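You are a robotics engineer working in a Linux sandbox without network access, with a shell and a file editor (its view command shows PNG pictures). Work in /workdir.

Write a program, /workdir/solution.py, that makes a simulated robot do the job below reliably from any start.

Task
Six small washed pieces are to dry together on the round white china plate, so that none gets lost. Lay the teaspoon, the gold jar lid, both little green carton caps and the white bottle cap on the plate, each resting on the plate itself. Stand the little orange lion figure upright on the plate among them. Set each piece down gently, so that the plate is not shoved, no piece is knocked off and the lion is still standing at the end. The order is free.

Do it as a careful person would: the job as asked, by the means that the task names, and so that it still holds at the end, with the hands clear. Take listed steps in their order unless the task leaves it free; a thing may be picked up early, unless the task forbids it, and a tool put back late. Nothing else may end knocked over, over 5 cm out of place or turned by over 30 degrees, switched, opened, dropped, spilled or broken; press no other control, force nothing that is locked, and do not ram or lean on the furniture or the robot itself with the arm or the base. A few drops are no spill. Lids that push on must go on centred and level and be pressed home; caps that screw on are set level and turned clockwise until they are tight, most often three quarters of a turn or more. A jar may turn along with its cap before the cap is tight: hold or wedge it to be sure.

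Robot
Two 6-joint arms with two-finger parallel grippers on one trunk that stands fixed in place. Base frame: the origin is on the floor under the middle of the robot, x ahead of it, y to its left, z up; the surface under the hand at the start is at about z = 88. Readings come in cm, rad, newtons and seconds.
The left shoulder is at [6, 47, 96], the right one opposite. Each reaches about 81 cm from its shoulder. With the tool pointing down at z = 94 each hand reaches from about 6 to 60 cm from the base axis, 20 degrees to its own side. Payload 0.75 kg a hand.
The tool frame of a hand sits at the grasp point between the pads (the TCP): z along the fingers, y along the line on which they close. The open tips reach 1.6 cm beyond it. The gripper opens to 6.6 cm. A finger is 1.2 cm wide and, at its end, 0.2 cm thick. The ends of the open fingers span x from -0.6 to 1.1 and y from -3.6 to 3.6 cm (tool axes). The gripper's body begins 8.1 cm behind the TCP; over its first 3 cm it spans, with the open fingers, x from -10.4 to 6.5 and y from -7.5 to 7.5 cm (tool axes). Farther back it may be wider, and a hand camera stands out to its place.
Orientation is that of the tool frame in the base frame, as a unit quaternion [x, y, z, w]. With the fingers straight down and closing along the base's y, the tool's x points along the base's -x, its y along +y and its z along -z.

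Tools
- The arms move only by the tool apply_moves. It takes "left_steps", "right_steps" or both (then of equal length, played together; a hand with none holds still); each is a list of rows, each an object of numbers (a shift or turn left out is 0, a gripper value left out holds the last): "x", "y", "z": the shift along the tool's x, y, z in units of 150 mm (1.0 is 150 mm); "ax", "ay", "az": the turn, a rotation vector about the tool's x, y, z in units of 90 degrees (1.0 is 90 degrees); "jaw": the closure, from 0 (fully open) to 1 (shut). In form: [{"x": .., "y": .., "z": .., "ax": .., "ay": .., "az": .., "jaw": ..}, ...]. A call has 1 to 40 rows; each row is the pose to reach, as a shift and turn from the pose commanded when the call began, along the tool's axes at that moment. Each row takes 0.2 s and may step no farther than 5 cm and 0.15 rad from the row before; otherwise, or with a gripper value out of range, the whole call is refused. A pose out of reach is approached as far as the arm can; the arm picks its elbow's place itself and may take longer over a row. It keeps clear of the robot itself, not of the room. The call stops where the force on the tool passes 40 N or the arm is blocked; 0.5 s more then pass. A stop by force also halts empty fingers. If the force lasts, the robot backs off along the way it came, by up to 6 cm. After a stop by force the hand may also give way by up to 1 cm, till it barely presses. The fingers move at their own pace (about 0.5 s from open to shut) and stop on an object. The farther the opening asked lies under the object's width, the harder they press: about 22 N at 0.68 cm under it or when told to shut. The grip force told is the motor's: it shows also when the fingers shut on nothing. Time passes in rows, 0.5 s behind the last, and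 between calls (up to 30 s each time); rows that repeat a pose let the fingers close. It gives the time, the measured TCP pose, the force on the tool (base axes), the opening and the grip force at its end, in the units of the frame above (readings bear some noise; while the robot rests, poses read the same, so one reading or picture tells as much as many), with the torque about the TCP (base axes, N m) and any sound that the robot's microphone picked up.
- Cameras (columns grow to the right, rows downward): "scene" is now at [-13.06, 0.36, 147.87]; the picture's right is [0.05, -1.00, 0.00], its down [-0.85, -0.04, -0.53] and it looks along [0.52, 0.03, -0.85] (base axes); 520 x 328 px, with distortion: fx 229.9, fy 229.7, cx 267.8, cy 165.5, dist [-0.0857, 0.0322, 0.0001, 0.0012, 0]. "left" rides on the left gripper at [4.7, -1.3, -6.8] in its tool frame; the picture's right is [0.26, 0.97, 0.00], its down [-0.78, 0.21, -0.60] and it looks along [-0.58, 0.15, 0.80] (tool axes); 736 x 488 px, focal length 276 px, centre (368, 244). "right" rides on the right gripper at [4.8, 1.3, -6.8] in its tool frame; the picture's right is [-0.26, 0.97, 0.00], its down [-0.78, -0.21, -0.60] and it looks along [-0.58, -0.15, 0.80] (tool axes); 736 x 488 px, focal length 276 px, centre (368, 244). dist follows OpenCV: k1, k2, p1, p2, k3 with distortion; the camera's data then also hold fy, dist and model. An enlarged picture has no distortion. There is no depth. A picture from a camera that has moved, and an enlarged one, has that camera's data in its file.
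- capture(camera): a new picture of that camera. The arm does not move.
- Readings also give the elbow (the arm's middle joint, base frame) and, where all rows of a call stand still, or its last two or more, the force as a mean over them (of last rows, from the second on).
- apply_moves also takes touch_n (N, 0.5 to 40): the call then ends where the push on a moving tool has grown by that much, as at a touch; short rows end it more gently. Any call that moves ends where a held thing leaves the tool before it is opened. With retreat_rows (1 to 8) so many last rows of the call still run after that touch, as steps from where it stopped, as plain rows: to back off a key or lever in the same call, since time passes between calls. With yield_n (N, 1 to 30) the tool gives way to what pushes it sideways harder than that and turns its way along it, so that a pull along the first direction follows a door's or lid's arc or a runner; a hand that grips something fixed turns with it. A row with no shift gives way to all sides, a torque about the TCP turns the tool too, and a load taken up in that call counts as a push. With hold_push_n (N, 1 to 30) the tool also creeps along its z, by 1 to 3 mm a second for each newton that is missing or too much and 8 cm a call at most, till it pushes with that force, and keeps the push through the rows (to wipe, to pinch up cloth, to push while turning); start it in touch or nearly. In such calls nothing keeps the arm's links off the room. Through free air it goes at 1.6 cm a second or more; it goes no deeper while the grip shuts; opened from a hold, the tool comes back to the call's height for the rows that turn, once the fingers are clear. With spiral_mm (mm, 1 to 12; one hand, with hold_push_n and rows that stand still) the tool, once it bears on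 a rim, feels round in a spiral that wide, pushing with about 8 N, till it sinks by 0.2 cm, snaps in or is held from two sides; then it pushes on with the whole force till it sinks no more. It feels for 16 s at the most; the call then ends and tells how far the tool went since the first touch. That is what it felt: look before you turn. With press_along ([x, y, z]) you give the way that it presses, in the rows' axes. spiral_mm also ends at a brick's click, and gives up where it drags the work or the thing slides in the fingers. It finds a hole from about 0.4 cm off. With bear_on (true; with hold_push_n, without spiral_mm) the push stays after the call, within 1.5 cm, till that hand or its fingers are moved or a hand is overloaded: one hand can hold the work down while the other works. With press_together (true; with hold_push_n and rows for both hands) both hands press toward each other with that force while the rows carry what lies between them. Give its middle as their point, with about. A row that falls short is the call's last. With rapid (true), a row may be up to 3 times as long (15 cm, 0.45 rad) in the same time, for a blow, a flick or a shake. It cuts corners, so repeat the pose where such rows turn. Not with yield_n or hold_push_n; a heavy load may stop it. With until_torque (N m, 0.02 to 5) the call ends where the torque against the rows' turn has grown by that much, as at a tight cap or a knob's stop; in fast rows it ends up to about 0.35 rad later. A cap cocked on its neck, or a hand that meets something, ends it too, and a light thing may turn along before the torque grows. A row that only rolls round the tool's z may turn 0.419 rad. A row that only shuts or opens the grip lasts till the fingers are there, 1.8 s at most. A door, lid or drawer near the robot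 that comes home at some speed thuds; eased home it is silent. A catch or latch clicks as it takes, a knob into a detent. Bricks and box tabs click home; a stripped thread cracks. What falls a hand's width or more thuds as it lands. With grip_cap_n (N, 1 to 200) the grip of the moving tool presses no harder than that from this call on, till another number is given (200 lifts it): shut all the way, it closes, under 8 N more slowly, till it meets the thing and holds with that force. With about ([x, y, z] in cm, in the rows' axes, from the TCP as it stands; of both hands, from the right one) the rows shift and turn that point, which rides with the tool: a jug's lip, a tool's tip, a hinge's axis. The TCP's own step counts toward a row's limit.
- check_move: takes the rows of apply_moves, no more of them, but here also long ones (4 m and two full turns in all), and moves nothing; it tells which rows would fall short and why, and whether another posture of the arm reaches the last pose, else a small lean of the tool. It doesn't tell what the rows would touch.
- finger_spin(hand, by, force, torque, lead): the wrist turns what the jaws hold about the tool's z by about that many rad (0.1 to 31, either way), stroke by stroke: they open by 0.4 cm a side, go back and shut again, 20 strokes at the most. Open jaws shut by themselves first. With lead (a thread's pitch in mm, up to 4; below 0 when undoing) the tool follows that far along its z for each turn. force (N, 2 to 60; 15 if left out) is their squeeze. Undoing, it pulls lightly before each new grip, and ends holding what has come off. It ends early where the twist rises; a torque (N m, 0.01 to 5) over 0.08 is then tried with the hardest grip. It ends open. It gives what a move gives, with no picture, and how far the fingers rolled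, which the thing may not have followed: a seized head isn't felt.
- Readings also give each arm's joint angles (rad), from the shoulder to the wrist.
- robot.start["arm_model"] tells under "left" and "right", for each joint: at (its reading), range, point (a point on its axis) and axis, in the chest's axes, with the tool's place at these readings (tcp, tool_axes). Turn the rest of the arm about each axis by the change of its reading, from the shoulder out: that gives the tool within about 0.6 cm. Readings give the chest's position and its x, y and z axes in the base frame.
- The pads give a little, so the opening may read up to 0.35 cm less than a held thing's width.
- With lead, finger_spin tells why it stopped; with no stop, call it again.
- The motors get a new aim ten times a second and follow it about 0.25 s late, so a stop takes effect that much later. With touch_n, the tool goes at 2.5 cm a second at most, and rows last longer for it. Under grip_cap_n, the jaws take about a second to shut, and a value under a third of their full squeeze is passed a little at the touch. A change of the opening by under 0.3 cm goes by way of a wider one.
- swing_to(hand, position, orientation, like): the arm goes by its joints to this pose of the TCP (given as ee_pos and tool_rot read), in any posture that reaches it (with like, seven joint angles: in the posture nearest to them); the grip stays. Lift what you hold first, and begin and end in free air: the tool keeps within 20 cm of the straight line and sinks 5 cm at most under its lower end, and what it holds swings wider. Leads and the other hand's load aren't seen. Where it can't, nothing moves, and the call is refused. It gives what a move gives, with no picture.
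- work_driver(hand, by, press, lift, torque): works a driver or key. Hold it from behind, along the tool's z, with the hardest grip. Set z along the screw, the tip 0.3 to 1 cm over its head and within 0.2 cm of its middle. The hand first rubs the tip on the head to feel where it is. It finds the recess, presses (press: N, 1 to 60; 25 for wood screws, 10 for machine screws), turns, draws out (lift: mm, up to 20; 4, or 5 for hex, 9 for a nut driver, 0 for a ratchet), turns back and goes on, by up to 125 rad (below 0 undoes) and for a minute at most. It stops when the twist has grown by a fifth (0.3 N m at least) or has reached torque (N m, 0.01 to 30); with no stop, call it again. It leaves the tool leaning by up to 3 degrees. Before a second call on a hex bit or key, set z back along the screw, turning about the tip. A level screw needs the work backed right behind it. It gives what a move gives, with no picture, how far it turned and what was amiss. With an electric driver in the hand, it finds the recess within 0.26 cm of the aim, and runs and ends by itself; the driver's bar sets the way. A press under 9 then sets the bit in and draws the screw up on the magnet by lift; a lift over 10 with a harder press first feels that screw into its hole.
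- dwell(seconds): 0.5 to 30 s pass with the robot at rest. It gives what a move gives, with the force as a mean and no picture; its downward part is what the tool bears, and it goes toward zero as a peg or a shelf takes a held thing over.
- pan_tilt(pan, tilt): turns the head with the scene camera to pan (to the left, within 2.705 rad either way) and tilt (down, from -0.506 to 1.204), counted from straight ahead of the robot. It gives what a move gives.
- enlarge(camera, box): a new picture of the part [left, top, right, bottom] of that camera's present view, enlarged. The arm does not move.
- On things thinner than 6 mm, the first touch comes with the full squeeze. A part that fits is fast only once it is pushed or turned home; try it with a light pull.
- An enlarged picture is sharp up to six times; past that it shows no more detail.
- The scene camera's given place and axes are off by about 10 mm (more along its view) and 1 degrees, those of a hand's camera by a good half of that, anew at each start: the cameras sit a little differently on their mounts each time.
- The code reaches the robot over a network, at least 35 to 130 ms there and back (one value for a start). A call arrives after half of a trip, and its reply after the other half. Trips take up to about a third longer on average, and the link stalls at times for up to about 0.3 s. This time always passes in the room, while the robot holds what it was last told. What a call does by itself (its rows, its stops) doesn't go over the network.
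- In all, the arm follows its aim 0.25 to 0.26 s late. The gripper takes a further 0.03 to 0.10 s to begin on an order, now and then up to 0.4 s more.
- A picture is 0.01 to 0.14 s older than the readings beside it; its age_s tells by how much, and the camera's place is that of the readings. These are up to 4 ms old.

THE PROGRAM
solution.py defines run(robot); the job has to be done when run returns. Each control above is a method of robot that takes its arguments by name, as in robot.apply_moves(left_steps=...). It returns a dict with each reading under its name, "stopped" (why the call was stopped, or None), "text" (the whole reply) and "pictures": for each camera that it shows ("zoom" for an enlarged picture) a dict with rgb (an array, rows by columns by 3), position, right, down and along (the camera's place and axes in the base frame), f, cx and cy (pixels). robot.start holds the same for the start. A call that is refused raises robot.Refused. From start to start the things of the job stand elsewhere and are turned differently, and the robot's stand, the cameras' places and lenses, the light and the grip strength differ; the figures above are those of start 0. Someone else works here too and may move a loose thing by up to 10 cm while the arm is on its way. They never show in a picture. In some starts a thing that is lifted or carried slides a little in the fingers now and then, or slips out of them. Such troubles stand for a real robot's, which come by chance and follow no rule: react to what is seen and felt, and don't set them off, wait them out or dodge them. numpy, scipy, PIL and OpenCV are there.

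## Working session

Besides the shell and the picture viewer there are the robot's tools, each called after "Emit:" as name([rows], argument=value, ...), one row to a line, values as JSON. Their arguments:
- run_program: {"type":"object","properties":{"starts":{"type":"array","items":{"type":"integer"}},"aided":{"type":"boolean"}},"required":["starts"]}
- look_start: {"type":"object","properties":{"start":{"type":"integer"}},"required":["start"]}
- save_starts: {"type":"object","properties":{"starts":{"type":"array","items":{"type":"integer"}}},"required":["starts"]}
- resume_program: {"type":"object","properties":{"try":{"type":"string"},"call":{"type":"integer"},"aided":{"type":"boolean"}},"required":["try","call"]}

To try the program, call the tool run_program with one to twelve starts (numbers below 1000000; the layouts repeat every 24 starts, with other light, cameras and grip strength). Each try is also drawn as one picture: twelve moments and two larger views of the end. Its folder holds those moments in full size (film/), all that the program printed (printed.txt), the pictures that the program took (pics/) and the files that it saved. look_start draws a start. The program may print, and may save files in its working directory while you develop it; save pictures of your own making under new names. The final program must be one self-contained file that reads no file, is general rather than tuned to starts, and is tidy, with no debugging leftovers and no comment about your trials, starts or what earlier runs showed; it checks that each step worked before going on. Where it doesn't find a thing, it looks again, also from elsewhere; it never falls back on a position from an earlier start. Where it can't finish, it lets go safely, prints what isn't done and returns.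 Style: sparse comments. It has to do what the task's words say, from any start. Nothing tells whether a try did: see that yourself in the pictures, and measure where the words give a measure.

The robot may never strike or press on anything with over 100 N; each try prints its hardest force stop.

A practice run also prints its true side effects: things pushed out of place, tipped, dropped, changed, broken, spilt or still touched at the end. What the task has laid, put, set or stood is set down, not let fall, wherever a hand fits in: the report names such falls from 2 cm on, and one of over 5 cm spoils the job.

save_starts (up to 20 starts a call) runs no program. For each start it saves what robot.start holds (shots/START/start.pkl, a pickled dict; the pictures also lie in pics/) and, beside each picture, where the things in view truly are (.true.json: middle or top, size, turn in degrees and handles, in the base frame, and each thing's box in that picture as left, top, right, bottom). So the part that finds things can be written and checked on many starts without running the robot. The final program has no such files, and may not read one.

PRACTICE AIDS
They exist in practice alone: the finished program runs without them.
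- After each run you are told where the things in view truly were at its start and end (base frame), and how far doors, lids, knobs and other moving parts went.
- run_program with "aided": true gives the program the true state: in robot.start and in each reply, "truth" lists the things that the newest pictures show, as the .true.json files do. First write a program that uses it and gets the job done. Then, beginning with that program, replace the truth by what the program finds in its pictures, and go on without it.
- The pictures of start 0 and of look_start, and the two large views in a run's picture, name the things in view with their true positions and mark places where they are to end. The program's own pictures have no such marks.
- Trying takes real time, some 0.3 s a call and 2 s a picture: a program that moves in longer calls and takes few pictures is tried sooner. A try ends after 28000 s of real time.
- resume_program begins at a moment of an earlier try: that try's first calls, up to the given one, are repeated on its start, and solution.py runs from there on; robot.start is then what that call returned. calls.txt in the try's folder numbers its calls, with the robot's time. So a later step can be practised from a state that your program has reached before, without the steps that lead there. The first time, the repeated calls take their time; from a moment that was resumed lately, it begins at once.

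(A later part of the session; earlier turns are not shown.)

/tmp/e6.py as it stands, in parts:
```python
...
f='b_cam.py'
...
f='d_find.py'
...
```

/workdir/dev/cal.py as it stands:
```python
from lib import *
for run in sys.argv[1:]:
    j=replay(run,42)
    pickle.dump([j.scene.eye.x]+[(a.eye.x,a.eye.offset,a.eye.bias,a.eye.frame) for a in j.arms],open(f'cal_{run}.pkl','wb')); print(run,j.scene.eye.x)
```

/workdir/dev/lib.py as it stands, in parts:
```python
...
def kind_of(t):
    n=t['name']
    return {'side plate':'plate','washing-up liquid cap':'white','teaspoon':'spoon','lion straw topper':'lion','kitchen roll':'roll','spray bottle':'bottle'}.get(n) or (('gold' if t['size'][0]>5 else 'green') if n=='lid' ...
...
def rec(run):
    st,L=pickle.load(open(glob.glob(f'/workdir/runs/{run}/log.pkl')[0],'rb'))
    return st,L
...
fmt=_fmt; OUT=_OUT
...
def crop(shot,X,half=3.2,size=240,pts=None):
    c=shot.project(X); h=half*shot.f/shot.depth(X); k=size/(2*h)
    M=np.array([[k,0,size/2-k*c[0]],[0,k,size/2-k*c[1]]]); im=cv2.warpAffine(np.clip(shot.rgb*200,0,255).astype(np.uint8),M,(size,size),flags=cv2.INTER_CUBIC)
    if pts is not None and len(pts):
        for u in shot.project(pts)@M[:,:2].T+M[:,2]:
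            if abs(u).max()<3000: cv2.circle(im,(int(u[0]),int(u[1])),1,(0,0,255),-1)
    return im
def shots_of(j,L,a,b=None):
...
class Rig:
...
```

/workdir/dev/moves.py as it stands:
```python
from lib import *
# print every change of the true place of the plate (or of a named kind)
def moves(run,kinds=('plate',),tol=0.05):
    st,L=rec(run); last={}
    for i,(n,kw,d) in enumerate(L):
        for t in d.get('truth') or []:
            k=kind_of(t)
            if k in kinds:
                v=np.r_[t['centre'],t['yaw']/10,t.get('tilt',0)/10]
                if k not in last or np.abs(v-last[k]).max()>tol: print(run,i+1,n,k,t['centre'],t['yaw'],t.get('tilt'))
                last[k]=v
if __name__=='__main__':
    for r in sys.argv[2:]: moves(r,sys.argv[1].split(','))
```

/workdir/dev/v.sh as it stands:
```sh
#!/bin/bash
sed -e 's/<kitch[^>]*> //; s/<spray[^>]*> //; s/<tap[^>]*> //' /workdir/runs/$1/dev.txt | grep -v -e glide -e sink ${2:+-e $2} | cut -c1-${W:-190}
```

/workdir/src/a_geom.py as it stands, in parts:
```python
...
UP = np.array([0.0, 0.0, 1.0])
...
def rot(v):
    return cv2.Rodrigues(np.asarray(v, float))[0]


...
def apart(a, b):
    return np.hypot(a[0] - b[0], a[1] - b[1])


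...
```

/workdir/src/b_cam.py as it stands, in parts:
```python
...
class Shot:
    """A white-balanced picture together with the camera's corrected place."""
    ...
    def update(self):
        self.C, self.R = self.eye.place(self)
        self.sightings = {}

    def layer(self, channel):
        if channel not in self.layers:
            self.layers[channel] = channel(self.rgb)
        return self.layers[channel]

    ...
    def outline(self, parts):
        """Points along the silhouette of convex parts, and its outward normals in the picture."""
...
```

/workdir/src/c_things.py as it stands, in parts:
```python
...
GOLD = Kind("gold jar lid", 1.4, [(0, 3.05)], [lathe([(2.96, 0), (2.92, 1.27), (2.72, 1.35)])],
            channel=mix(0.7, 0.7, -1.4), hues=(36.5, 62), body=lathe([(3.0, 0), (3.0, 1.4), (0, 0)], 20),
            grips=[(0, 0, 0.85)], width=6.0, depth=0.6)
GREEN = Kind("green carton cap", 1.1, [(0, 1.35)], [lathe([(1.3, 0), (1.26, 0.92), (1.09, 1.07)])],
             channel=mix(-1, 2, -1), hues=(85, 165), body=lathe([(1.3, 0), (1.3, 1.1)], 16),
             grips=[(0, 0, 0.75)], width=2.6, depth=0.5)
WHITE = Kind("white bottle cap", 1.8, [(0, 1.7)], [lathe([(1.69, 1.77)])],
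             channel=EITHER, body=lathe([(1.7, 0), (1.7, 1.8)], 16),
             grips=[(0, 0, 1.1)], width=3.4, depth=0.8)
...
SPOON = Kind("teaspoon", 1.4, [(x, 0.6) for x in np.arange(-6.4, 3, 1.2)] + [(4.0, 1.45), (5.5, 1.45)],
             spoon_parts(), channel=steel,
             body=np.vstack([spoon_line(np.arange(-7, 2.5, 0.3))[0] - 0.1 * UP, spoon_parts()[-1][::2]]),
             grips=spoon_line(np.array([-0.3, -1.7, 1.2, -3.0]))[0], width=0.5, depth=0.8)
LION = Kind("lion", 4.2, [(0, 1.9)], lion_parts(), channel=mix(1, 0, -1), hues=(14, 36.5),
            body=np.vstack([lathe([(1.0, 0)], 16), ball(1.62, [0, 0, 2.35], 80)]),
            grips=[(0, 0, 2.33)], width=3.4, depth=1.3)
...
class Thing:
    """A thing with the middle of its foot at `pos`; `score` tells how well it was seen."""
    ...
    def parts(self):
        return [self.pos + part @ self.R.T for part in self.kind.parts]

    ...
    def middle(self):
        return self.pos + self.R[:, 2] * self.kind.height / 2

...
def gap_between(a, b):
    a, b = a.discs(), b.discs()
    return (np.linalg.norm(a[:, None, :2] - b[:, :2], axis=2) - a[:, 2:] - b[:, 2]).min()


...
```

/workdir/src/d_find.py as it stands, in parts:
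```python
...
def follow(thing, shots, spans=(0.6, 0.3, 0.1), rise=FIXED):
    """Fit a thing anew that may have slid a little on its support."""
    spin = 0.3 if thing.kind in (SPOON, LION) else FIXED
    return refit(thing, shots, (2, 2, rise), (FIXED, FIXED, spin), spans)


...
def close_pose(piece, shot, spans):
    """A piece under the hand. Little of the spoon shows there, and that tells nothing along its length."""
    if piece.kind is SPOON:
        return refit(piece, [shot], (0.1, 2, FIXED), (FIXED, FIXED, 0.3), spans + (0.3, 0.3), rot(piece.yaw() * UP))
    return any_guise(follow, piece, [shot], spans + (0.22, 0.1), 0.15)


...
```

```bash
cd /workdir/dev; export OMP_NUM_THREADS=1 OPENBLAS_NUM_THREADS=1; cat > chk2.py <<'E'
from lib import *
# per aided run: drop at each release, later nudges of laid pieces, smallest final gap, plate shift
KN={'gold':GOLD,'green':GREEN,'white':WHITE,'spoon':SPOON,'lion':LION}
def audit(run):
    st,L=rec(run); tr=[]; P0=None; P=None
    pos={}; ev=[]
    for i,(n,k,d) in enumerate(L):
        T=[t for t in d.get('truth') or [] if kind_of(t)]
        for t in T:
            kk=kind_of(t)
            if kk=='plate': P=np.array(t['centre']); P0=P if P0 is None else P0
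        cur={}
        G=[t for t in T if kind_of(t)=='green']
        for t in T:
            kk=kind_of(t)
            if kk not in KN: continue
            if kk=='green':
                c=np.array(t['centre']); ks=[x for x in pos if x.startswith('green') and x not in cur]
                if len([x for x in pos if x.startswith('green')])<2 and all(apart(pos[x]['centre'],c)>1 for x in ks): kk='green%d'%len([x for x in set(pos)|set(cur) if x.startswith('green')])
                else:
                    o=[g for g in G if g is not t]
                    kk=min(ks,key=lambda x: apart(pos[x]['centre'],c)-(apart(pos[x]['centre'],o[0]['centre']) if o else 0))
            cur[kk]=t
        tr.append(dict(pos,**cur)); pos=tr[-1]
    rel=[]; jaw={}
    for i,(n,k,d) in enumerate(L):
        if n=='apply_moves':
            h='left' if 'left_steps' in k else 'right'; j=k[h+'_steps'][-1]['jaw']
            if jaw.get(h,0)>0.99 and j<0.99: rel.append((i,h))
            jaw[h]=j
    out=[]; laid={}
    for i,h in rel:
        p=np.array(L[i][2][h+'_ee_pos']); kk=min(tr[i-1],key=lambda x: np.linalg.norm(np.array(tr[i-1][x]['centre'])-p))
        a,b=np.array(tr[i-1][kk]['centre']),np.array(tr[i+1][kk]['centre']); laid[kk]=b
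        out.append('%s %.1f/%.1f'%(kk[:3],a[2]-b[2],apart(a,b)))
    nud=['%s %.1f'%(kk,apart(b,pos[kk]['centre'])) for kk,b in laid.items() if apart(b,pos[kk]['centre'])>0.25]
    th={kk:Thing(KN[kk.rstrip('01')],np.r_[t['centre'][:2],88],rot(np.radians(t['yaw'])*UP)) for kk,t in pos.items()}
    g=min((gap_between(th[a],th[b]),a,b) for a,b in itertools.combinations(th,2))
    print(run[4:],'|',' '.join(out),'| nudged',nud,'| gap %.1f %s %s'%g,'| tilt max',max(t.get('tilt',0) for t in pos.values()),'lion',pos['lion'].get('tilt'),'| plate %.1f'%apart(P,P0))
for run in sys.argv[1:]: audit(run)
E
python chk2.py $(ls ../runs | grep ^020_); python moves.py gold 020_start40 020_start41 | awk '$2<60' | cut -c5-
```

```text
start35 | gol 0.5/0.0 spo 0.4/0.0 spo 0.5/0.3 gre 0.9/0.0 gre 0.4/0.1 whi 0.3/0.1 lio 0.0/0.1 | nudged [] | gap 1.2 gold lion | tilt max 15 lion 0 | plate 0.0
start36 | gol 0.4/0.1 spo 0.8/0.9 gre 0.1/0.0 gre 0.7/0.0 whi 1.2/0.6 lio 0.1/0.3 lio 0.2/0.1 | nudged [] | gap 0.8 gold white | tilt max 35 lion 0 | plate 0.0
start37 | gol 0.5/0.1 spo 0.9/0.2 gre 0.8/0.6 gre 0.8/0.2 whi 0.9/0.3 lio 0.1/0.0 | nudged [] | gap 0.4 spoon green0 | tilt max 19 lion 0 | plate 0.0
start38 | gol 0.3/0.1 spo 0.4/0.4 gre 0.1/0.1 gre 0.8/0.3 whi 0.7/0.2 lio 0.0/0.1 | nudged [] | gap 0.8 spoon green0 | tilt max 26 lion 0 | plate 0.0
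start39 | gol 0.4/0.1 spo 0.5/0.4 gre 0.9/0.0 gre 0.4/0.1 whi 1.0/0.1 lio 0.1/0.0 | nudged [] | gap 1.2 spoon lion | tilt max 30 lion 0 | plate 0.0
start40 | gol 0.4/0.0 spo 0.2/0.1 gre 0.3/0.0 gre 0.7/0.1 whi 0.9/0.0 lio 0.0/0.0 | nudged [] | gap 1.3 spoon green1 | tilt max 11 lion 0 | plate 0.0
start41 | gol 0.7/0.3 spo 0.3/0.0 gre 0.5/0.4 gre 0.4/0.0 whi 0.8/0.2 lio 0.1/0.1 | nudged [] | gap 1.1 white lion | tilt max 18 lion 0 | plate 0.0
start42 | gol 0.4/0.1 spo 0.5/0.1 gre 0.2/0.0 gre 0.5/0.1 whi 0.3/0.1 lio 0.0/0.0 | nudged [] | gap 1.3 gold lion | tilt max 13 lion 0 | plate 0.0
start43 | gol 0.6/0.1 spo 0.5/0.0 gre 0.3/0.1 gre 0.4/0.2 whi 0.5/0.1 lio 0.2/0.7 | nudged [] | gap 0.2 green1 lion | tilt max 13 lion 0 | plate 0.0
start44 | gol 0.4/0.1 spo 0.0/0.0 gre 0.5/0.0 gre 0.3/0.0 whi 0.5/0.3 lio 0.1/0.1 | nudged [] | gap 1.3 spoon lion | tilt max 16 lion 0 | plate 0.0
start45 | gol 0.3/0.1 spo 0.8/0.1 gre 0.2/0.0 gre 0.5/0.1 whi 0.5/0.3 lio 0.2/0.1 | nudged [] | gap 0.9 gold lion | tilt max 17 lion 0 | plate 0.0
start46 | gol 0.0/0.0 spo 0.5/0.0 gre 0.5/0.3 gre 0.1/0.0 whi 0.5/0.2 lio 0.1/0.1 | nudged [] | gap 0.8 gold green1 | tilt max 19 lion 0 | plate 0.0
start40 1 swing_to gold [50.0, -17.0, 88.7] -90.0 0
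start41 1 swing_to gold [50.0, -22.0, 88.7] -90.0 0
```

```bash
cd /workdir/dev; export OMP_NUM_THREADS=1 OPENBLAS_NUM_THREADS=1; for r in 40 41; do ./v.sh 020_start$r seen | sed -n 1,10p | cut -c1-150; done; ./v.sh 020_start36 | tail -22 | cut -c1-330 | grep -v -e load -e sight -e gap\ 3; python cal.py 020_start40 020_start41 020_start36 >/dev/null;  python moves.py gold 020_start40 020_start41 | cut -c5- | head -20 | tr '\n' ';'
```

```text
 42 calibrated [0.23 0.30 0.09] 5
 42 plan right <gold 50.18,-17.53,88.00 yaw0 tilt0 s0.96> -> <gold 36.19,-2.36,89.26 yaw-99 tilt0 s0.00> twist 0.00 lean 0.00 gap 6.6 cost 0.00
 44 sight <gold 50.18,-17.53,88.00 yaw0 tilt0 s0.96> <gold 50.26,-17.58,87.94 yaw0 tilt0 s0.74>
 46 sight <gold 50.26,-17.58,87.94 yaw0 tilt0 s0.74> <gold 50.24,-17.55,87.98 yaw-0 tilt0 s0.60>
 46 trouble the gold jar lid is not where it was
 56 inspect <gold 50.20,-17.53,88.00 yaw0 tilt0 s0.96> <gold 50.12,-17.64,88.05 yaw-3 tilt1 s0.93>
 57 plan right <gold 50.12,-17.64,88.05 yaw-3 tilt1 s0.96> -> <gold 36.17,-2.36,89.26 yaw-99 tilt0 s0.00> twist 0.00 lean 0.15 gap 6.6 cost 0.44
 59 sight <gold 50.12,-17.64,88.05 yaw-3 tilt1 s0.96> <gold 50.36,-17.53,87.81 yaw-3 tilt1 s0.65>
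 61 sight <gold 50.36,-17.53,87.81 yaw-3 tilt1 s0.65> <gold 50.07,-17.64,88.14 yaw-3 tilt1 s0.92>
 63 grasp [-0.03  0.    0.03] [ 50.08 -17.62  90.     0.59   0.15   0.  ]
 42 calibrated [0.25 0.29 0.12] 5
 42 plan right <gold 48.01,-21.52,89.56 yaw-3 tilt8 s0.77> -> <gold 53.88,-8.21,89.24 yaw54 tilt0 s0.00> twist 0.00 lean 0.30 gap 6.6 cost 1.71
 44 sight <gold 48.01,-21.52,89.56 yaw-3 tilt8 s0.77> <gold 49.17,-22.12,89.09 yaw-3 tilt8 s0.26>
 44 trouble the gold jar lid is not where it was
 53 inspect <gold 48.11,-21.46,89.56 yaw-3 tilt8 s0.80> <gold 49.70,-22.19,87.98 yaw1 tilt1 s0.91>
 54 plan right <gold 49.70,-22.19,87.98 yaw1 tilt1 s0.91> -> <gold 54.49,-8.15,89.44 yaw55 tilt0 s0.00> twist 0.00 lean 0.40 gap 6.6 cost 0.85
 56 sight <gold 49.70,-22.19,87.98 yaw1 tilt1 s0.91> <gold 49.69,-22.25,87.97 yaw1 tilt1 s0.89>
 60 sight <gold 49.69,-22.25,87.97 yaw1 tilt1 s0.89> <gold 49.63,-22.23,88.02 yaw1 tilt1 s0.91>
 62 grasp [-0.01  0.11  0.07] [ 49.42 -22.35  90.     0.52   0.4    0.  ]
 63 gap 6.02
166 seen <plate 47.33,0.09,88.00 yaw0 tilt0 s1.00> <gold 47.28,-4.93,88.95 yaw46 tilt6 s0.91> <teasp 44.15,3.12,89.02 yaw36 tilt5 s0.90> <green 46.45,0.85,88.62 yaw6 tilt0 s1.00> <green 52.6
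166 plan left <lion 30.20,28.90,90.09 yaw-110 tilt104 s1.00> -> <lion 40.00,24.00,88.00 yaw0 tilt0 s0.00> twist 0.29 lean -0.75 gap 5.4 cost 3.15
172 grasp [-0.02 -0.02 -0.  ] [32.65 28.02 89.73 -0.38 -0.75  0.  ]
177 plate <plate 47.34,0.09,88.00 yaw0 tilt0 s1.00> [ 0.01 -0.    0.  ]
185 put 0.15 [-0.04  0.16 -0.05] <lion 39.65,24.06,88.27 yaw-118 tilt12 s0.00> <plate 47.34,0.09,88.00 yaw0 tilt0 s1.00>
193 seen <plate 47.33,0.09,88.00 yaw0 tilt0 s1.00> <gold 47.28,-4.93,88.95 yaw46 tilt6 s0.91> <teasp 44.16,3.27,89.02 yaw37 tilt5 s0.89> <green 46.44,0.85,88.62 yaw6 tilt0 s1.00> <green 52.6
193 plan left <lion 39.89,23.74,88.00 yaw-120 tilt0 s0.94> -> <lion 50.87,2.10,88.62 yaw-21 tilt0 s0.00> twist 0.00 lean 0.50 gap 5.4 cost 1.03
199 grasp [-0.11 -0.16  0.06] [39.86 23.77 90.74 -0.6   0.5   0.  ]
204 plate <plate 47.34,0.10,88.00 yaw0 tilt0 s0.99> [0.01 0.01 0.  ]
210 put 0.28 [ 0.02  0.02 -0.18] <lion 50.88,2.07,88.80 yaw-112 tilt1 s0.00> <plate 47.34,0.10,88.00 yaw0 tilt0 s0.99>
218 seen <plate 47.33,0.09,88.00 yaw0 tilt0 s1.00> <gold 47.28,-4.92,88.95 yaw46 tilt6 s0.92> <teasp 44.08,3.21,89.02 yaw37 tilt5 s0.92> <green 46.45,0.85,88.62 yaw6 tilt0 s1.00> <green 52.7
222 inspect <lion 50.84,2.03,88.62 yaw-115 tilt0 s0.97> <lion 50.82,2.01,88.62 yaw-112 tilt0 s0.90>
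start40 1 swing_to gold [50.0, -17.0, 88.7] -90.0 0;start40 65 apply_moves gold [49.9, -17.0, 91.8] -90.0 0;start40 66 apply_moves gold [35.9, -2.0, 91.9] -51.0 1;start40 70 apply_moves gold [35.9, -1.9, 91.2] -51.0 1;start40 72 apply_moves gold [35.9, -1.9, 90.4] -51.0 1;start40 73 apply_moves gold [35.9, -1.9, 90.1] -51.0 1;start40 74 apply_moves gold [35.9, -1.9, 90.0] -51.0 1;start40 75 apply_moves gold [35.9, -1.8, 90.0] -51.0 0;start40 77 apply_moves gold [35.9, -1.8, 89.6] -51.0 6;start41 1 swing_to gold [50.0, -22.0, 88.7] -90.0 0;start41 63 apply_moves gold [50.0, -22.1, 88.7] -90.0 1;start41 64 apply_moves gold [50.0, -21.8, 92.1] -90.0 1;start41 65 apply_moves gold [54.6, -8.0, 91.8] -115.0 1;start41 66 capture gold [54.6, -7.9, 91.8] -115.0 1;start41 67 enlarge gold [54.6, -7.9, 91.9] -115.0 1;start41 69 apply_moves gold [54.8, -7.9, 91.7] -99.0 1;start41 71 apply_moves gold [54.8, -7.9, 91.0] -99.0 1;start41 72 apply_moves gold [54.8, -8.0, 90.4] -99.0 0;start41 74 apply_moves gold [54.5, -7.9, 89.7] -99.0 7;start41 119 apply_moves gold [54.5, -7.9, 89.7] -99.0 8;
```

```bash
cd /workdir/dev; export OMP_NUM_THREADS=1 OPENBLAS_NUM_THREADS=1; python moves.py lion 020_start36 | head -4 | cut -c12-; ./v.sh 020_start36 seen | awk '$1>125 && $1<167' | cut -c1-130;  ./v.sh 020_start41 | sed -n 1,4p | cut -c1-150; cat > t66.py <<'E'
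from lib import *
ims=[]
for run,P,calls in (('020_start40',(50.16,-17.57),(41,44,46,59,61)),('020_start41',(49.68,-22.22),(41,42,44,56,60))):
    j=Rig(run); S=dict(shots_of(j,j.L,36,62)); g=Thing(GOLD,np.r_[P,88]); row=[];row2=[]
    for c in calls:
        s=S[c]; f=close_pose(g,s,(0.4,)) if s.q is not None else follow(g,[s]); print(run,c,fmt(f))
        row.append(crop(s,g.middle(),4.2,240,s.outline(f.parts())[0]))
        s2=Shot.__new__(Shot); s2.__dict__.update(s.__dict__); s2.rgb=np.dstack([s.layer(GOLD.channel)*1.3+0.1]*3); row2.append(crop(s2,g.middle(),4.2,240))
    ims+=[np.hstack(row),np.hstack(row2)]
cv2.imwrite('/workdir/m1.png',np.vstack(ims)[...,::-1])
E
python t66.py
```

```text
 1 swing_to lion [38.0, 27.0, 90.0] -85.0 0
 90 apply_moves lion [31.4, 28.6, 89.6] -112.0 104
 173 apply_moves lion [31.6, 28.6, 89.6] -108.0 104
 174 apply_moves lion [31.8, 28.4, 91.3] -108.0 103
129 plate <plate 47.33,0.09,88.00 yaw0 tilt0 s0.99> [0. 0. 0.]
130 load <green 52.54,-2.36,91.67 yaw-16 tilt0 s0.00> <green 52.60,-2.32,91.67 yaw-16 tilt1 s1.00>
132 load <green 52.62,-2.22,90.96 yaw-16 tilt0 s0.00> <green 52.61,-2.22,90.97 yaw-16 tilt0 s1.00>
135 put 0.02 [-0.    0.04 -0.12] <green 52.56,-2.34,89.40 yaw-16 tilt0 s0.00> <plate 47.33,0.09,88.00 yaw0 tilt0 s0.99>
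143 plan left <white 30.52,16.63,88.00 yaw0 tilt0 s1.00> -> <white 41.32,-3.59,89.51 yaw26 tilt0 s0.00> twist 0.00 lean 0.40 gap 5
145 sight <white 30.52,16.63,88.00 yaw0 tilt0 s1.00> <white 30.52,16.66,88.01 yaw0 tilt0 s0.95>
147 sight <white 30.52,16.66,88.01 yaw0 tilt0 s0.95> <white 30.58,16.66,88.00 yaw0 tilt0 s0.91>
149 grasp [-0.03  0.05 -0.04] [30.47 16.8  90.   -0.89  0.4   0.  ]
150 gap 3.27
154 plate <plate 47.32,0.10,88.00 yaw0 tilt0 s0.73> [-0.01  0.01  0.  ]
158 put -0.04 [-0.14  0.05 -0.06] <white 41.46,-3.64,89.87 yaw13 tilt0 s0.00> <plate 47.32,0.10,88.00 yaw0 tilt0 s0.73>
166 plan left <lion 30.20,28.90,90.09 yaw-110 tilt104 s1.00> -> <lion 40.00,24.00,88.00 yaw0 tilt0 s0.00> twist 0.29 lean -0.75 ga
  8 seen <plate 48.23,-6.20,88.00 yaw-0 tilt0 s1.00> <gold 46.83,-21.16,89.56 yaw-3 tilt8 s0.78> <teasp 39.70,-33.72,88.00 yaw73 tilt0 s0.90> <green 3
 42 seen <plate 48.28,-6.11,88.00 yaw0 tilt0 s1.00> <gold 46.83,-21.16,89.56 yaw-3 tilt8 s0.87> <teasp 39.70,-33.72,88.00 yaw73 tilt0 s0.96> <green 38
 42 calibrated [0.25 0.29 0.12] 5
 42 seen <plate 49.32,-6.12,88.00 yaw0 tilt0 s1.00> <gold 48.01,-21.52,89.56 yaw-3 tilt8 s0.77> <teasp 41.05,-34.21,88.00 yaw74 tilt0 s0.92> <green 38
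020_start40 41 <gold 50.20,-17.52,88.00 yaw0 tilt0 s0.93>
020_start40 44 <gold 50.26,-17.58,87.94 yaw0 tilt0 s0.74>
020_start40 46 <gold 50.18,-17.58,88.06 yaw-0 tilt0 s0.72>
020_start40 59 <gold 50.25,-17.58,87.94 yaw0 tilt0 s0.62>
020_start40 61 <gold 50.08,-17.63,88.11 yaw0 tilt0 s0.91>
020_start41 41 <gold 49.77,-22.08,88.00 yaw0 tilt0 s0.94>
020_start41 42 <gold 49.75,-22.08,88.00 yaw-0 tilt0 s0.96>
020_start41 44 <gold 49.68,-22.22,87.94 yaw0 tilt0 s0.89>
020_start41 56 <gold 49.68,-22.25,87.97 yaw0 tilt0 s0.90>
020_start41 60 <gold 49.65,-22.23,87.99 yaw0 tilt0 s0.88>
```

View /workdir/m1.png

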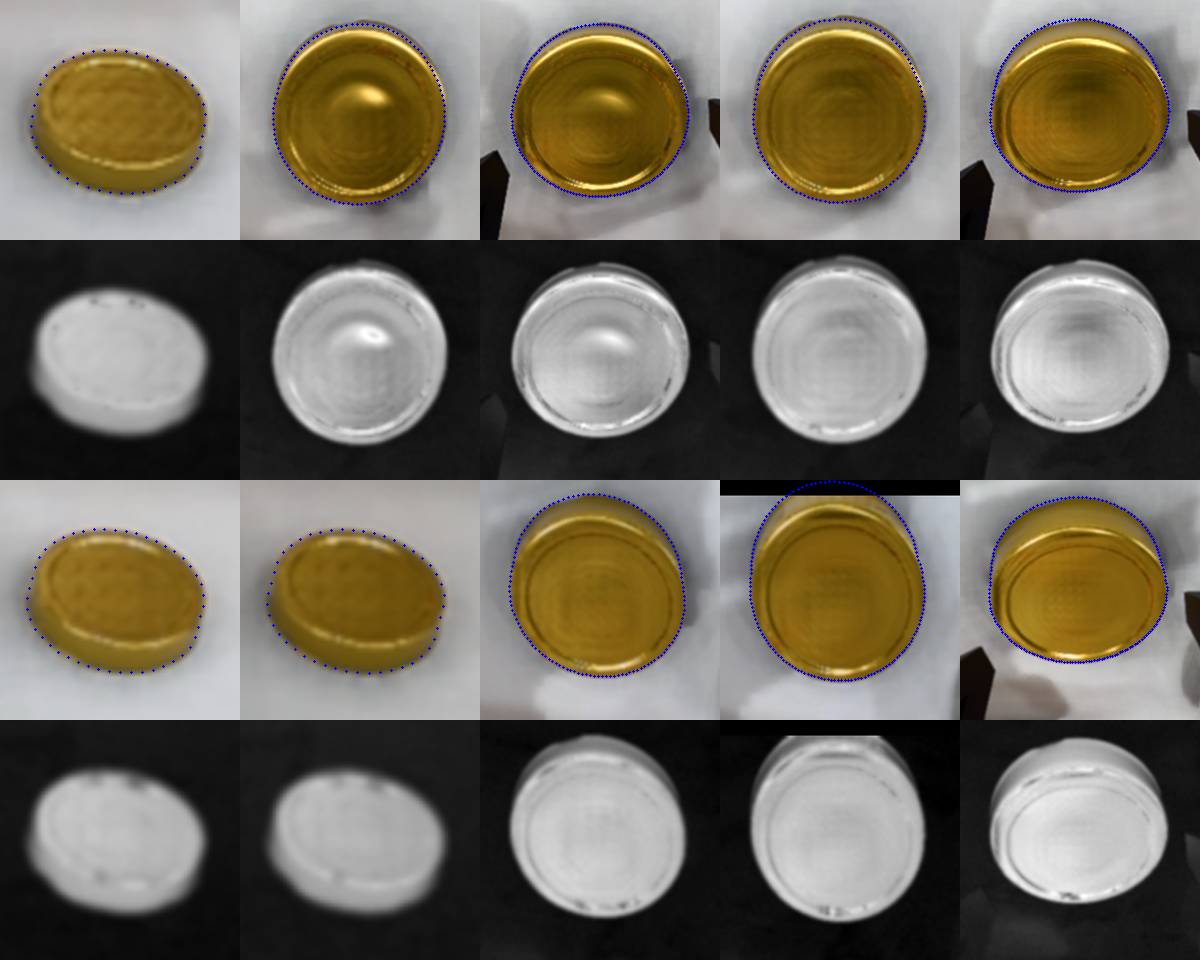

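```bash
cd /workdir/dev; export OMP_NUM_THREADS=1 OPENBLAS_NUM_THREADS=1; W=170 ./v.sh 020_start36 seen | awk '$1>70 && $1<108' ; grep -e glide ../runs/020_start36/dev.txt | awk '$1>84 && $1<94' | cut -c1-110; python - <<'E'
from lib import *
st,L=rec('020_start36')
for i in range(84,96):
    n,k,d=L[i]; t=[t for t in d.get('truth') or [] if kind_of(t)=='lion']
    print(i+1,n,list(k)[:1],d.get('time_s'),d.get('left_ee_pos'),d.get('right_ee_pos'),[(x['centre'],x['tilt']) for x in t],d['text'][:0], 'sound' in d['text'])
E
```

```text
 71 sight <teasp 33.40,-25.19,88.00 yaw54 tilt0 s0.79> <teasp 33.46,-25.01,88.00 yaw54 tilt0 s0.77>
 73 grasp [-0.04 -0.05 -0.07] [ 33.14 -25.45  89.99   0.94   0.5    0.  ]
 74 gap 0.51
 78 plate <plate 47.32,0.10,88.00 yaw0 tilt0 s0.72> [-0.01  0.01  0.  ]
 81 put 0.00 [ 0.08 -0.05 -0.1 ] <teasp 44.06,4.02,89.57 yaw38 tilt0 s0.00> <plate 47.32,0.10,88.00 yaw0 tilt0 s0.72>
 89 plan left <green 39.57,20.62,88.00 yaw0 tilt0 s1.00> -> <green 46.58,0.86,88.62 yaw-21 tilt0 s0.00> twist -0.60 lean 0.40 gap 4.6 cost 2.11
 91 sight <green 39.57,20.62,88.00 yaw0 tilt0 s1.00> <green 39.54,20.68,88.07 yaw0 tilt0 s0.98>
 93 sight <green 39.54,20.68,88.07 yaw0 tilt0 s0.98> <green 39.53,20.79,88.14 yaw0 tilt0 s1.00>
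 95 grasp [-0.17 -0.01 -0.06] [39.44 21.07 90.   -1.27  0.4   0.  ]
 96 gap 2.63
100 plate <plate 47.33,0.10,88.00 yaw0 tilt0 s0.95> [0.   0.01 0.  ]
101 load <green 46.64,0.89,91.69 yaw6 tilt0 s0.00> <green 46.68,0.83,91.58 yaw6 tilt1 s0.98>
103 load <green 46.63,0.89,89.85 yaw6 tilt0 s0.00> <green 46.62,0.92,89.87 yaw6 tilt0 s1.00>
105 put -0.12 [ 0.05 -0.09  0.02] <green 46.53,0.96,88.83 yaw6 tilt0 s0.00> <plate 47.33,0.10,88.00 yaw0 tilt0 s0.95>
 85 glide right [ 0.02 -0.06 -0.  ] [-0.36 -2.99  1.96  3.77 -3.61 -6.37] [[-0.33 -0.57  5.34  0.    0.    0. 
 90 glide left [-0.06 -0.05 -0.02] [ 0.1  -0.31 -0.56 -4.63 -1.15  2.99] [[ 1.01 -2.57  1.32  0.    0.    0.  
 92 glide left [-0.03  0.02 -0.02] [ 1.   -0.97  0.81 -1.67 -3.64  1.29] [[ 1.31 -2.96  1.56  0.    0.    0.  
85 apply_moves ['right_steps'] 169.9 [24.87, 41.1, 113.55] [24.64, -40.32, 113.03] [([38.0, 27.0, 90.0], 0)]  False
86 enlarge ['camera'] None None None [([38.0, 27.0, 90.0], 0)]  False
87 enlarge ['camera'] None None None [([38.0, 27.0, 90.0], 0)]  False
88 enlarge ['camera'] None None None [([38.0, 27.0, 90.0], 0)]  False
89 enlarge ['camera'] None None None [([38.0, 27.0, 90.0], 0)]  False
90 apply_moves ['left_steps'] 177.6 [38.93, 21.47, 96.91] [24.63, -40.35, 113.19] [([31.4, 28.6, 89.6], 104)]  False
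91 capture ['camera'] None None None [([31.4, 28.6, 89.6], 104)]  False
92 apply_moves ['left_steps'] 179.9 [38.83, 21.35, 91.3] [24.63, -40.36, 113.22] [([31.4, 28.6, 89.6], 104)]  False
93 capture ['camera'] None None None [([31.4, 28.6, 89.6], 104)]  False
94 apply_moves ['left_steps'] 181.7 [38.85, 21.48, 89.97] [24.62, -40.36, 113.24] [([31.4, 28.6, 89.6], 104)]  False
95 apply_moves ['left_steps'] 182.7 [38.89, 21.46, 89.68] [24.62, -40.35, 113.25] [([31.4, 28.6, 89.6], 104)]  False
96 apply_moves ['left_steps'] 184.3 [38.79, 21.44, 89.52] [24.61, -40.36, 113.27] [([31.4, 28.6, 89.6], 104)]  False
```

```bash
cd /workdir; ls; ls src dev runs | head -150; wc -l src/*.py
```

```text
dev
m1.png
m2.png
m_hand.png
m_scene.png
pics
runs
shots
show_truth.py
solution.py
src
src_v1
src_v2
src_v3
src_v4
src_v5
src_v6
start0
dev:
an.py
base.py
build.py
cal.py
cal7.pkl
cal_009_start13.pkl
cal_009_start16.pkl
cal_009_start4.pkl
cal_009_start7.pkl
cal_011_start0.pkl
cal_011_start11.pkl
cal_011_start22.pkl
cal_011_start9.pkl
cal_012_start10.pkl
cal_012_start11.pkl
cal_012_start2.pkl
cal_012_start3.pkl
cal_012_start8.pkl
cal_012_start9.pkl
cal_013_start14.pkl
cal_013_start17.pkl
cal_013_start20.pkl
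cal_013_start23.pkl
cal_013_start5.pkl
cal_013_start8.pkl
cal_014_start33.pkl
cal_016_start26.pkl
cal_016_start27.pkl
cal_016_start29.pkl
cal_016_start30.pkl
cal_019_start21.pkl
cal_019_start32.pkl
cal_019_start34.pkl
cal_020_start36.pkl
cal_020_start40.pkl
cal_020_start41.pkl
cand_009_start13.pkl
cand_009_start16.pkl
cand_009_start4.pkl
cand_009_start7.pkl
cand_011_start0.pkl
cand_011_start11.pkl
cand_011_start22.pkl
cand_011_start9.pkl
cand_012_start10.pkl
cand_012_start11.pkl
cand_012_start3.pkl
cand_012_start8.pkl
chk.py
chk2.py
ed.py
ex1.py
ex2.py
ex3.py
fallen.pkl
glob1.py
idx_009_start13.pkl
idx_009_start16.pkl
idx_009_start4.pkl
idx_009_start7.pkl
idx_011_start0.pkl
idx_011_start11.pkl
idx_011_start22.pkl
idx_011_start9.pkl
idx_012_start10.pkl
idx_012_start11.pkl
idx_012_start2.pkl
idx_012_start3.pkl
idx_012_start8.pkl
idx_012_start9.pkl
kin.py
lay.py
lib.py
m1.png
m_counter.py
m_plate.py
mk3.py
mk4.py
mkset.py
mkset2.py
moves.py
o1.txt
o2.txt
pnp.py
pnp1.pkl
r1.pkl
r2.pkl
rel.py
s1.txt
s2.txt
set_008_start7.pkl
set_008_start9.pkl
set_009_start13.pkl
set_009_start16.pkl
set_009_start4.pkl
set_009_start7.pkl
sim.py
slides.py
spoon_close.pkl
t1.py
t10.py
t11.py
t12.py
t13.py
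t14.py
t15.py
t16.py
t17.py
t18.py
t19.py
t2.py
t20.py
t21.py
t22.py
t23.py
t24.py
t25.py
t26.py
t27.py
t28.py
t29.py
t3.py
t30.py
t31.py
t32.py
t4.py
t40.py
t41.py
t42.py
t43.py
t44.py
t45.py
t46.py
t47.py
t48.py
t49.py
t5.py
t50.py
t51.py
t52.py
t53.py
t54.py
t55.py
t56.py
t57.py
t58.py
t59.py
t6.py
t60.py
   99 src/a_geom.py
  219 src/b_cam.py
  180 src/c_things.py
  291 src/d_find.py
   80 src/e_cal.py
  181 src/f_arm.py
   98 src/g_scene.py
  355 src/h_plan.py
  323 src/i_job.py
 1826 total
```

```bash
cd /workdir/src; cat i_job.py
```

```text
# The job

SWEEP = [np.array([x, y, COUNTER]) for x, y in ((36, 5), (36, 30), (56, 30), (60, 5), (56, -20), (36, -22))]
LEAST_SCORE = {SPOON: 0.4, WHITE: 0.5}


class Job:
    def __init__(self, robot):
        self.robot = robot
        self.scene = Scene(robot)
        self.arms = [Arm(robot, side) for side in ("left", "right")]
        self.planner = Planner(self.scene, self.arms)

    def travel(self, arm, pose, gap=OPEN):
        for other in self.arms:
            if other is not arm:
                self.park(other)
        cost, poses = route(arm, arm.pose, pose, hand_points(gap), columns(self.scene.things()))
        if cost > 10 * BLOCKED:
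            raise Trouble(f"there is no clear way for the {arm.side} arm")
        arm.jaw = 1 - gap / OPEN
        arm.glide(*poses)

    def park(self, arm):
        if not np.allclose(arm.pose, arm.home):
            if tip_height(arm.pose) < TRAVEL - 0.5:
                clear = arm.drawn_in(raised(arm.pose, min(3.0, TRAVEL - tip_height(arm.pose))), STRETCH)
                arm.glide(clear, arm.drawn_in(at_height(clear, TRAVEL)), pace=1.2)
            poses = route(arm, arm.pose, arm.home, hand_points(OPEN), columns(self.scene.tall))[1]
            arm.jaw = 0.0
            arm.glide(*poses)
        if arm.lost_track:
            arm.go_home()

    def hover(self, arm, place, twist, lean, z, back):
        """Point the hand camera at a place, from well clear of the tall things."""
        heading = arm.radial(place) + twist
        pose = arm.drawn_in(np.r_[(place - back * flat(heading))[:2], z, heading, lean, 0], REACH - 2)
        while clearance(hand_points(OPEN), [pose], columns(self.scene.tall)) < 3.5:
            pose[0] -= 1
        self.travel(arm, pose)

    def peer(self, place, twist=0.0):
        arm = min(self.arms, key=lambda arm: arm.distance(place))
        self.hover(arm, place, twist, 0.15, COUNTER + 11, 7)
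        return arm.look()

    def calibration_views(self, arm):
        plate = self.scene.plate.pos
        near = min(self.scene.landmarks(), key=lambda t: abs(arm.distance(t.pos) - 42)).pos
        middle, views = (near + plate) / 2, []
        for place, twist, lean, z, back in ((near, 0, 0, 19, 2), (middle, 0.9, 0, 16, 3), (middle, -0.9, 0, 16, 3),
                                            (middle, -1.1, 0.5, 14, 9), (plate, 0, 0.55, 11, 6),
                                            (middle, 1.1, 0.5, 14, 9), (near, 0, 0, 11, 0)):
            self.hover(arm, place, twist * arm.sign, lean, COUNTER + z, back)
            views.append((arm.q, arm.picture()))
        self.park(arm)
        arm.eye.learn_mount(views)
        return [arm.eye.shot(picture, q, OPEN) for q, picture in views]

    def calibrate(self, pan, tilt):
        """Calibrate the cameras and the arms on things that keep still. Tells whether that worked."""
        scene = self.scene
        for eye in [scene.eye] + [arm.eye for arm in self.arms]:
            eye.x[:] = 0
        scene.aim(pan, tilt)
        scene.look()
        before = scene.landmarks()
        if scene.plate not in before or len(before) < 3:
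            return False
        shots = [shot for arm in self.arms for shot in self.calibration_views(arm)]
        scene.look()
        still = [t for t in before if any(u.kind is t.kind and apart(u.pos, t.pos) < 0.4 for u in scene.landmarks())]
        if len(still) < 3 or still[-1].kind is not PLATE:
            return False
        misfit = calibrate(shots + scene.tiles, still)
        dev('calibrated', list(misfit.values()), len(still))  # dev
        scene.view.update()
        scene.overview.update()
        scene.recognise()
        return max(misfit.values()) < 0.6

    def search(self):
        """Look with the hands for what the head camera misses: first where it was, then everywhere."""
        scene, visited, shots = self.scene, [], []
        while not scene.complete() and len(visited) < 12:
            places = [t.middle() for t in scene.unseen + scene.pieces if t.score <= SURE]
            places += ([scene.plate.pos] if scene.plate else []) + SWEEP
            place = next((p for p in places if all(apart(p, v) > 4 for v in visited)), None)
            if place is None:
                break
            visited.append(place)
            shots.append(self.peer(place))
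            scene.recognise(shots)

    def inspect(self, piece):
        """Find out from two sides how a piece has come to lie."""
        shots = [self.peer(piece.middle(), twist) for twist in (-0.7, 0.7)]
        seen = (lion_pose if piece.kind is LION else piece_pose)(piece, shots, self.scene.plate)
        dev('inspect', piece, seen)  # dev
        if seen.score > LEAST_SCORE.get(piece.kind, 0.6):
            piece.pos, piece.R, piece.score = seen.pos, seen.R, max(seen.score, piece.score)

    def survey(self):
        scene = self.scene
        before = [t for t in scene.pieces if t.score > 0]
        scene.look()
        self.search()
        for piece in scene.pieces:
            if scene.doubtful(piece, before):
                self.inspect(piece)

    def sight(self, plan, piece, spans):
        """The piece as the hand camera sees it."""
        seen = close_pose(piece, plan.arm.look(), spans)
        dev('sight', piece, seen)  # dev
        if seen.score < LEAST_SCORE.get(piece.kind, 0.6) or apart(seen.pos, piece.pos) > 1.5:
            plan.piece.score = 0.0
            self.scene.upset.add(piece.kind)
            raise Trouble(f"the {piece.kind.name} is not where it was")
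        return seen

    def pick(self, plan):
        arm, piece, kind = plan.arm, plan.piece, plan.piece.kind
        site = Site(piece.grip(plan.grip), self.scene.things(but=piece))

        def aim():
            turned = 0.0 if piece.way() is None else wrap(piece.way() - plan.piece.way())
            return site.grasp_pose(piece, plan.grip, plan.pose[3] + turned, plan.pose[4], plan.gap)

        self.travel(arm, arm.drawn_in(at_height(aim(), TRAVEL + 0.5)), plan.gap)
        piece = self.sight(plan, piece, (0.9, 0.5))
        margin = min(0.25, (plan.gap - kind.width) / 6)
        for _ in range(3):
            arm.settle(arm.drawn_in(at_height(aim(), piece.top() + 0.7), STRETCH), margin, 0.35)
            piece = self.sight(plan, piece, (0.4,))
            if abs((aim()[:3] - arm.where()[0]) @ tool(aim()[3])[:, 1]) < 1.5 * margin:
                break
        arm.glide(raised(aim(), 0.35), pace=0.8)
        left = arm.sink(aim()[2], 0.4)
        dev('grasp', aim()[:3] - arm.where()[0], aim())  # dev
        if left > 0.45:
            raise Trouble(f"the fingers don't get round the {kind.name}")
        arm.set_gap(0, grip_cap_n=25)
        dev('gap', arm.gap)  # dev
        if not arm.grips(kind):
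            arm.set_gap(plan.gap)
            raise Trouble(f"the fingers missed the {kind.name}")
        arm.held = in_hand(piece, *arm.where())
        arm.held.pos[1] -= arm.held.grip(plan.grip)[1]
        self.scene.pieces.remove(plan.piece)

    def check_grip(self, arm):
        if not arm.grips(arm.held.kind):
            raise Trouble(f"the {arm.held.kind.name} has left the fingers")

    def see_load(self, arm):
        """Measure how the piece lies in the fingers; only a coloured one shows well enough for that."""
        if arm.held.kind.hues:
            shot = arm.look()
            seen = load_pose(in_room(arm.held, *shot.hand), shot, tool(arm.pose[3]))
            dev('load', in_room(arm.held, *shot.hand), seen)  # dev
            if seen.score > 0.6:
                arm.held = in_hand(seen, *shot.hand)

    def placing_pose(self, arm, goal, near=None):
        cost, pose = placing(arm, arm.held, goal, self.scene.things(), near)
        if cost > 1.4 * BLOCKED:
            raise Trouble(f"the {goal.kind.name} can't be set down there")
        return arm.drawn_in(pose, STRETCH - 0.5)

    def carry(self, arm, pose):
        """Take the held piece to above a pose, as low as the things on the way allow."""
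        points, ways = np.vstack([hand_points(round(arm.gap, 1)), arm.held.body()]), []
        for height in (1.5, 3.3, 3.9, 4.4):
            ends = []
            for end in (arm.pose, pose):
                lowest = in_room(arm.held, end[:3], tool(*end[3:])).body()[:, 2].min()
                rise = max(COUNTER + height - lowest, 0.5 if end is pose else 0.0)
                ends.append(arm.drawn_in(raised(end, rise), STRETCH - 0.5))
            cost, poses = route(arm, *ends, points, columns(self.scene.things()))
            ways.append((cost + 3 * height, [ends[0]] + poses))
        poses = min(ways, key=lambda way: way[0])[1]
        arm.glide(poses[0], pace=1.0)
        self.check_grip(arm)
        arm.glide(*poses[1:], pace=2.0)
        self.check_grip(arm)

    def bring(self, arm, goal):
        """Carry the held piece to above its goal, which may change if the plate has been moved."""
        scene = self.scene
        for _ in range(3):
            self.carry(arm, self.placing_pose(arm, goal))
            on_plate = over_plate(goal, scene.plate)
            shift = scene.follow_plate([arm.look(), scene.zoom_on_plate()])
            dev('plate', scene.plate, shift)  # dev
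            if not on_plate:
                if gap_between(goal, scene.plate) < 1.0:
                    break
                return goal
            if shift is None:
                raise Trouble("the plate is out of sight")
            if np.linalg.norm(shift) < 1.5:
                return replace(goal, pos=goal.pos + shift)
            goals = self.planner.goals(in_room(arm.held, *arm.where()), arm, scene.things())
            goal = next((g for g in goals if placing(arm, arm.held, g, scene.things())[0] < BLOCKED), None)
            if goal is None:
                break
        raise Trouble("the plate has been moved")

    def put(self, arm, goal):
        goal = self.bring(arm, goal)
        for k in range(4):
            self.see_load(arm)
            pose = self.placing_pose(arm, goal, arm.pose[3])
            turn = np.abs(wrap(pose[3:] - arm.pose[3:])).max()
            if k and turn < 0.06 and apart(pose, arm.pose) < 0.6:
                break
            if turn > 0.35:
                self.carry(arm, pose)
            arm.settle(arm.drawn_in(raised(pose, 1.3), STRETCH), 0.2, 0.4, 2)
        arm.glide(raised(pose, 0.55), pace=0.6)
        left = arm.sink(pose[2] + (-0.1 if goal.kind is LION else 0.1), 0.2)
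        dev('put', left, pose[:3] - arm.where()[0], in_room(arm.held, *arm.where()), self.scene.plate)  # dev
        self.check_grip(arm)
        if left > 0.8:
            raise Trouble(f"something is under the {goal.kind.name}")
        self.let_go(arm)
        self.scene.upset.discard(goal.kind)

    def let_go(self, arm):
        piece = in_room(arm.held, *arm.where())
        gap = Site(piece.middle(), self.scene.things()).release_gap(arm, arm.pose, max(arm.gap, piece.kind.width))
        arm.relax()
        arm.set_gap(gap)
        arm.held = None
        level = replace(piece, R=piece.R if piece.fallen() else rot(piece.yaw() * UP), score=1.0)
        self.scene.pieces.append(resting(level, self.scene.plate))

    def put_aside(self, arm):
        """Set the held piece down on the nearest bare spot of the counter."""
        self.see_load(arm)
        piece = in_room(arm.held, *arm.where())
        attitude = piece.R if piece.fallen() else rot(piece.yaw() * UP)
        spots = self.planner.spots(piece, [attitude], lambda s: apart(s.pos, piece.pos) + max(arm.distance(s.pos), 52))
        for spot in itertools.islice(spots, 30):
            if placing(arm, arm.held, spot, self.scene.things())[0] < BLOCKED:
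                return self.put(arm, spot)
        raise Trouble(f"there is no free spot for the {piece.kind.name}")

    def lower(self, arm):
        """Set the held piece down where it is."""
        piece = in_room(arm.held, *arm.where())
        arm.sink(arm.where()[0][2] + touching(piece, self.scene.plate).pos[2] - piece.pos[2], 0.3)
        self.let_go(arm)

    def free_hand(self, arm):
        """Get rid of a held piece as safely as can be."""
        for way in (self.put_aside, self.lower, self.let_go):
            if arm.held is None:
                return
            self.scene.upset.add(arm.held.kind)
            try:
                arm.set_gap(0)
                if arm.grips(arm.held.kind):
                    way(arm)
                else:
                    self.scene.unseen.append(touching(in_room(arm.held, *arm.where()), self.scene.plate))
                    arm.held = None
            except (Trouble, self.robot.Refused) as trouble:
                print(trouble)
        arm.held = None

    def attempt(self, step, *arguments):
        """Run a step; after it, whatever happened, the hands are empty and out of the way."""
        result = None
        try:
            result = step(*arguments)
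        except (Trouble, self.robot.Refused) as trouble:
            print(trouble)
            dev('trouble', trouble)  # dev
        for arm in self.arms:
            self.free_hand(arm)
            for _ in range(3):
                try:
                    self.park(arm)
                    break
                except (Trouble, self.robot.Refused) as trouble:
                    print(trouble)
        return result

    def transfer(self, plan):
        dev('plan', plan)  # dev
        self.pick(plan)
        self.put(plan.arm, plan.goal)
        return True

    def work(self):
        for arm in self.arms:
            arm.go_home()
        if not any(self.attempt(self.calibrate, *aim) for aim in ((0, 0.8), (0, 0.85), (0.15, 0.75), (-0.15, 0.9))):
            print("the plate and the caps were not seen well enough to calibrate the arms")
            return
        if not self.scene.complete():
            self.attempt(self.survey)
        idle = 0
        for _ in range(26):
            plan = self.planner.next_plan() if self.scene.plate else None
            idle = 0 if plan else idle + 1
            if idle > 2 or not self.scene.undone():
                break
            if plan and not self.attempt(self.transfer, plan):
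                self.planner.failed.append(plan)
            self.attempt(self.survey)


def run(robot):
    job = Job(robot)
    job.work()
    undone = job.scene.undone()
    print("Not done: " + ", ".join(undone) if undone else "All six pieces are on the plate, and the lion stands.")
```

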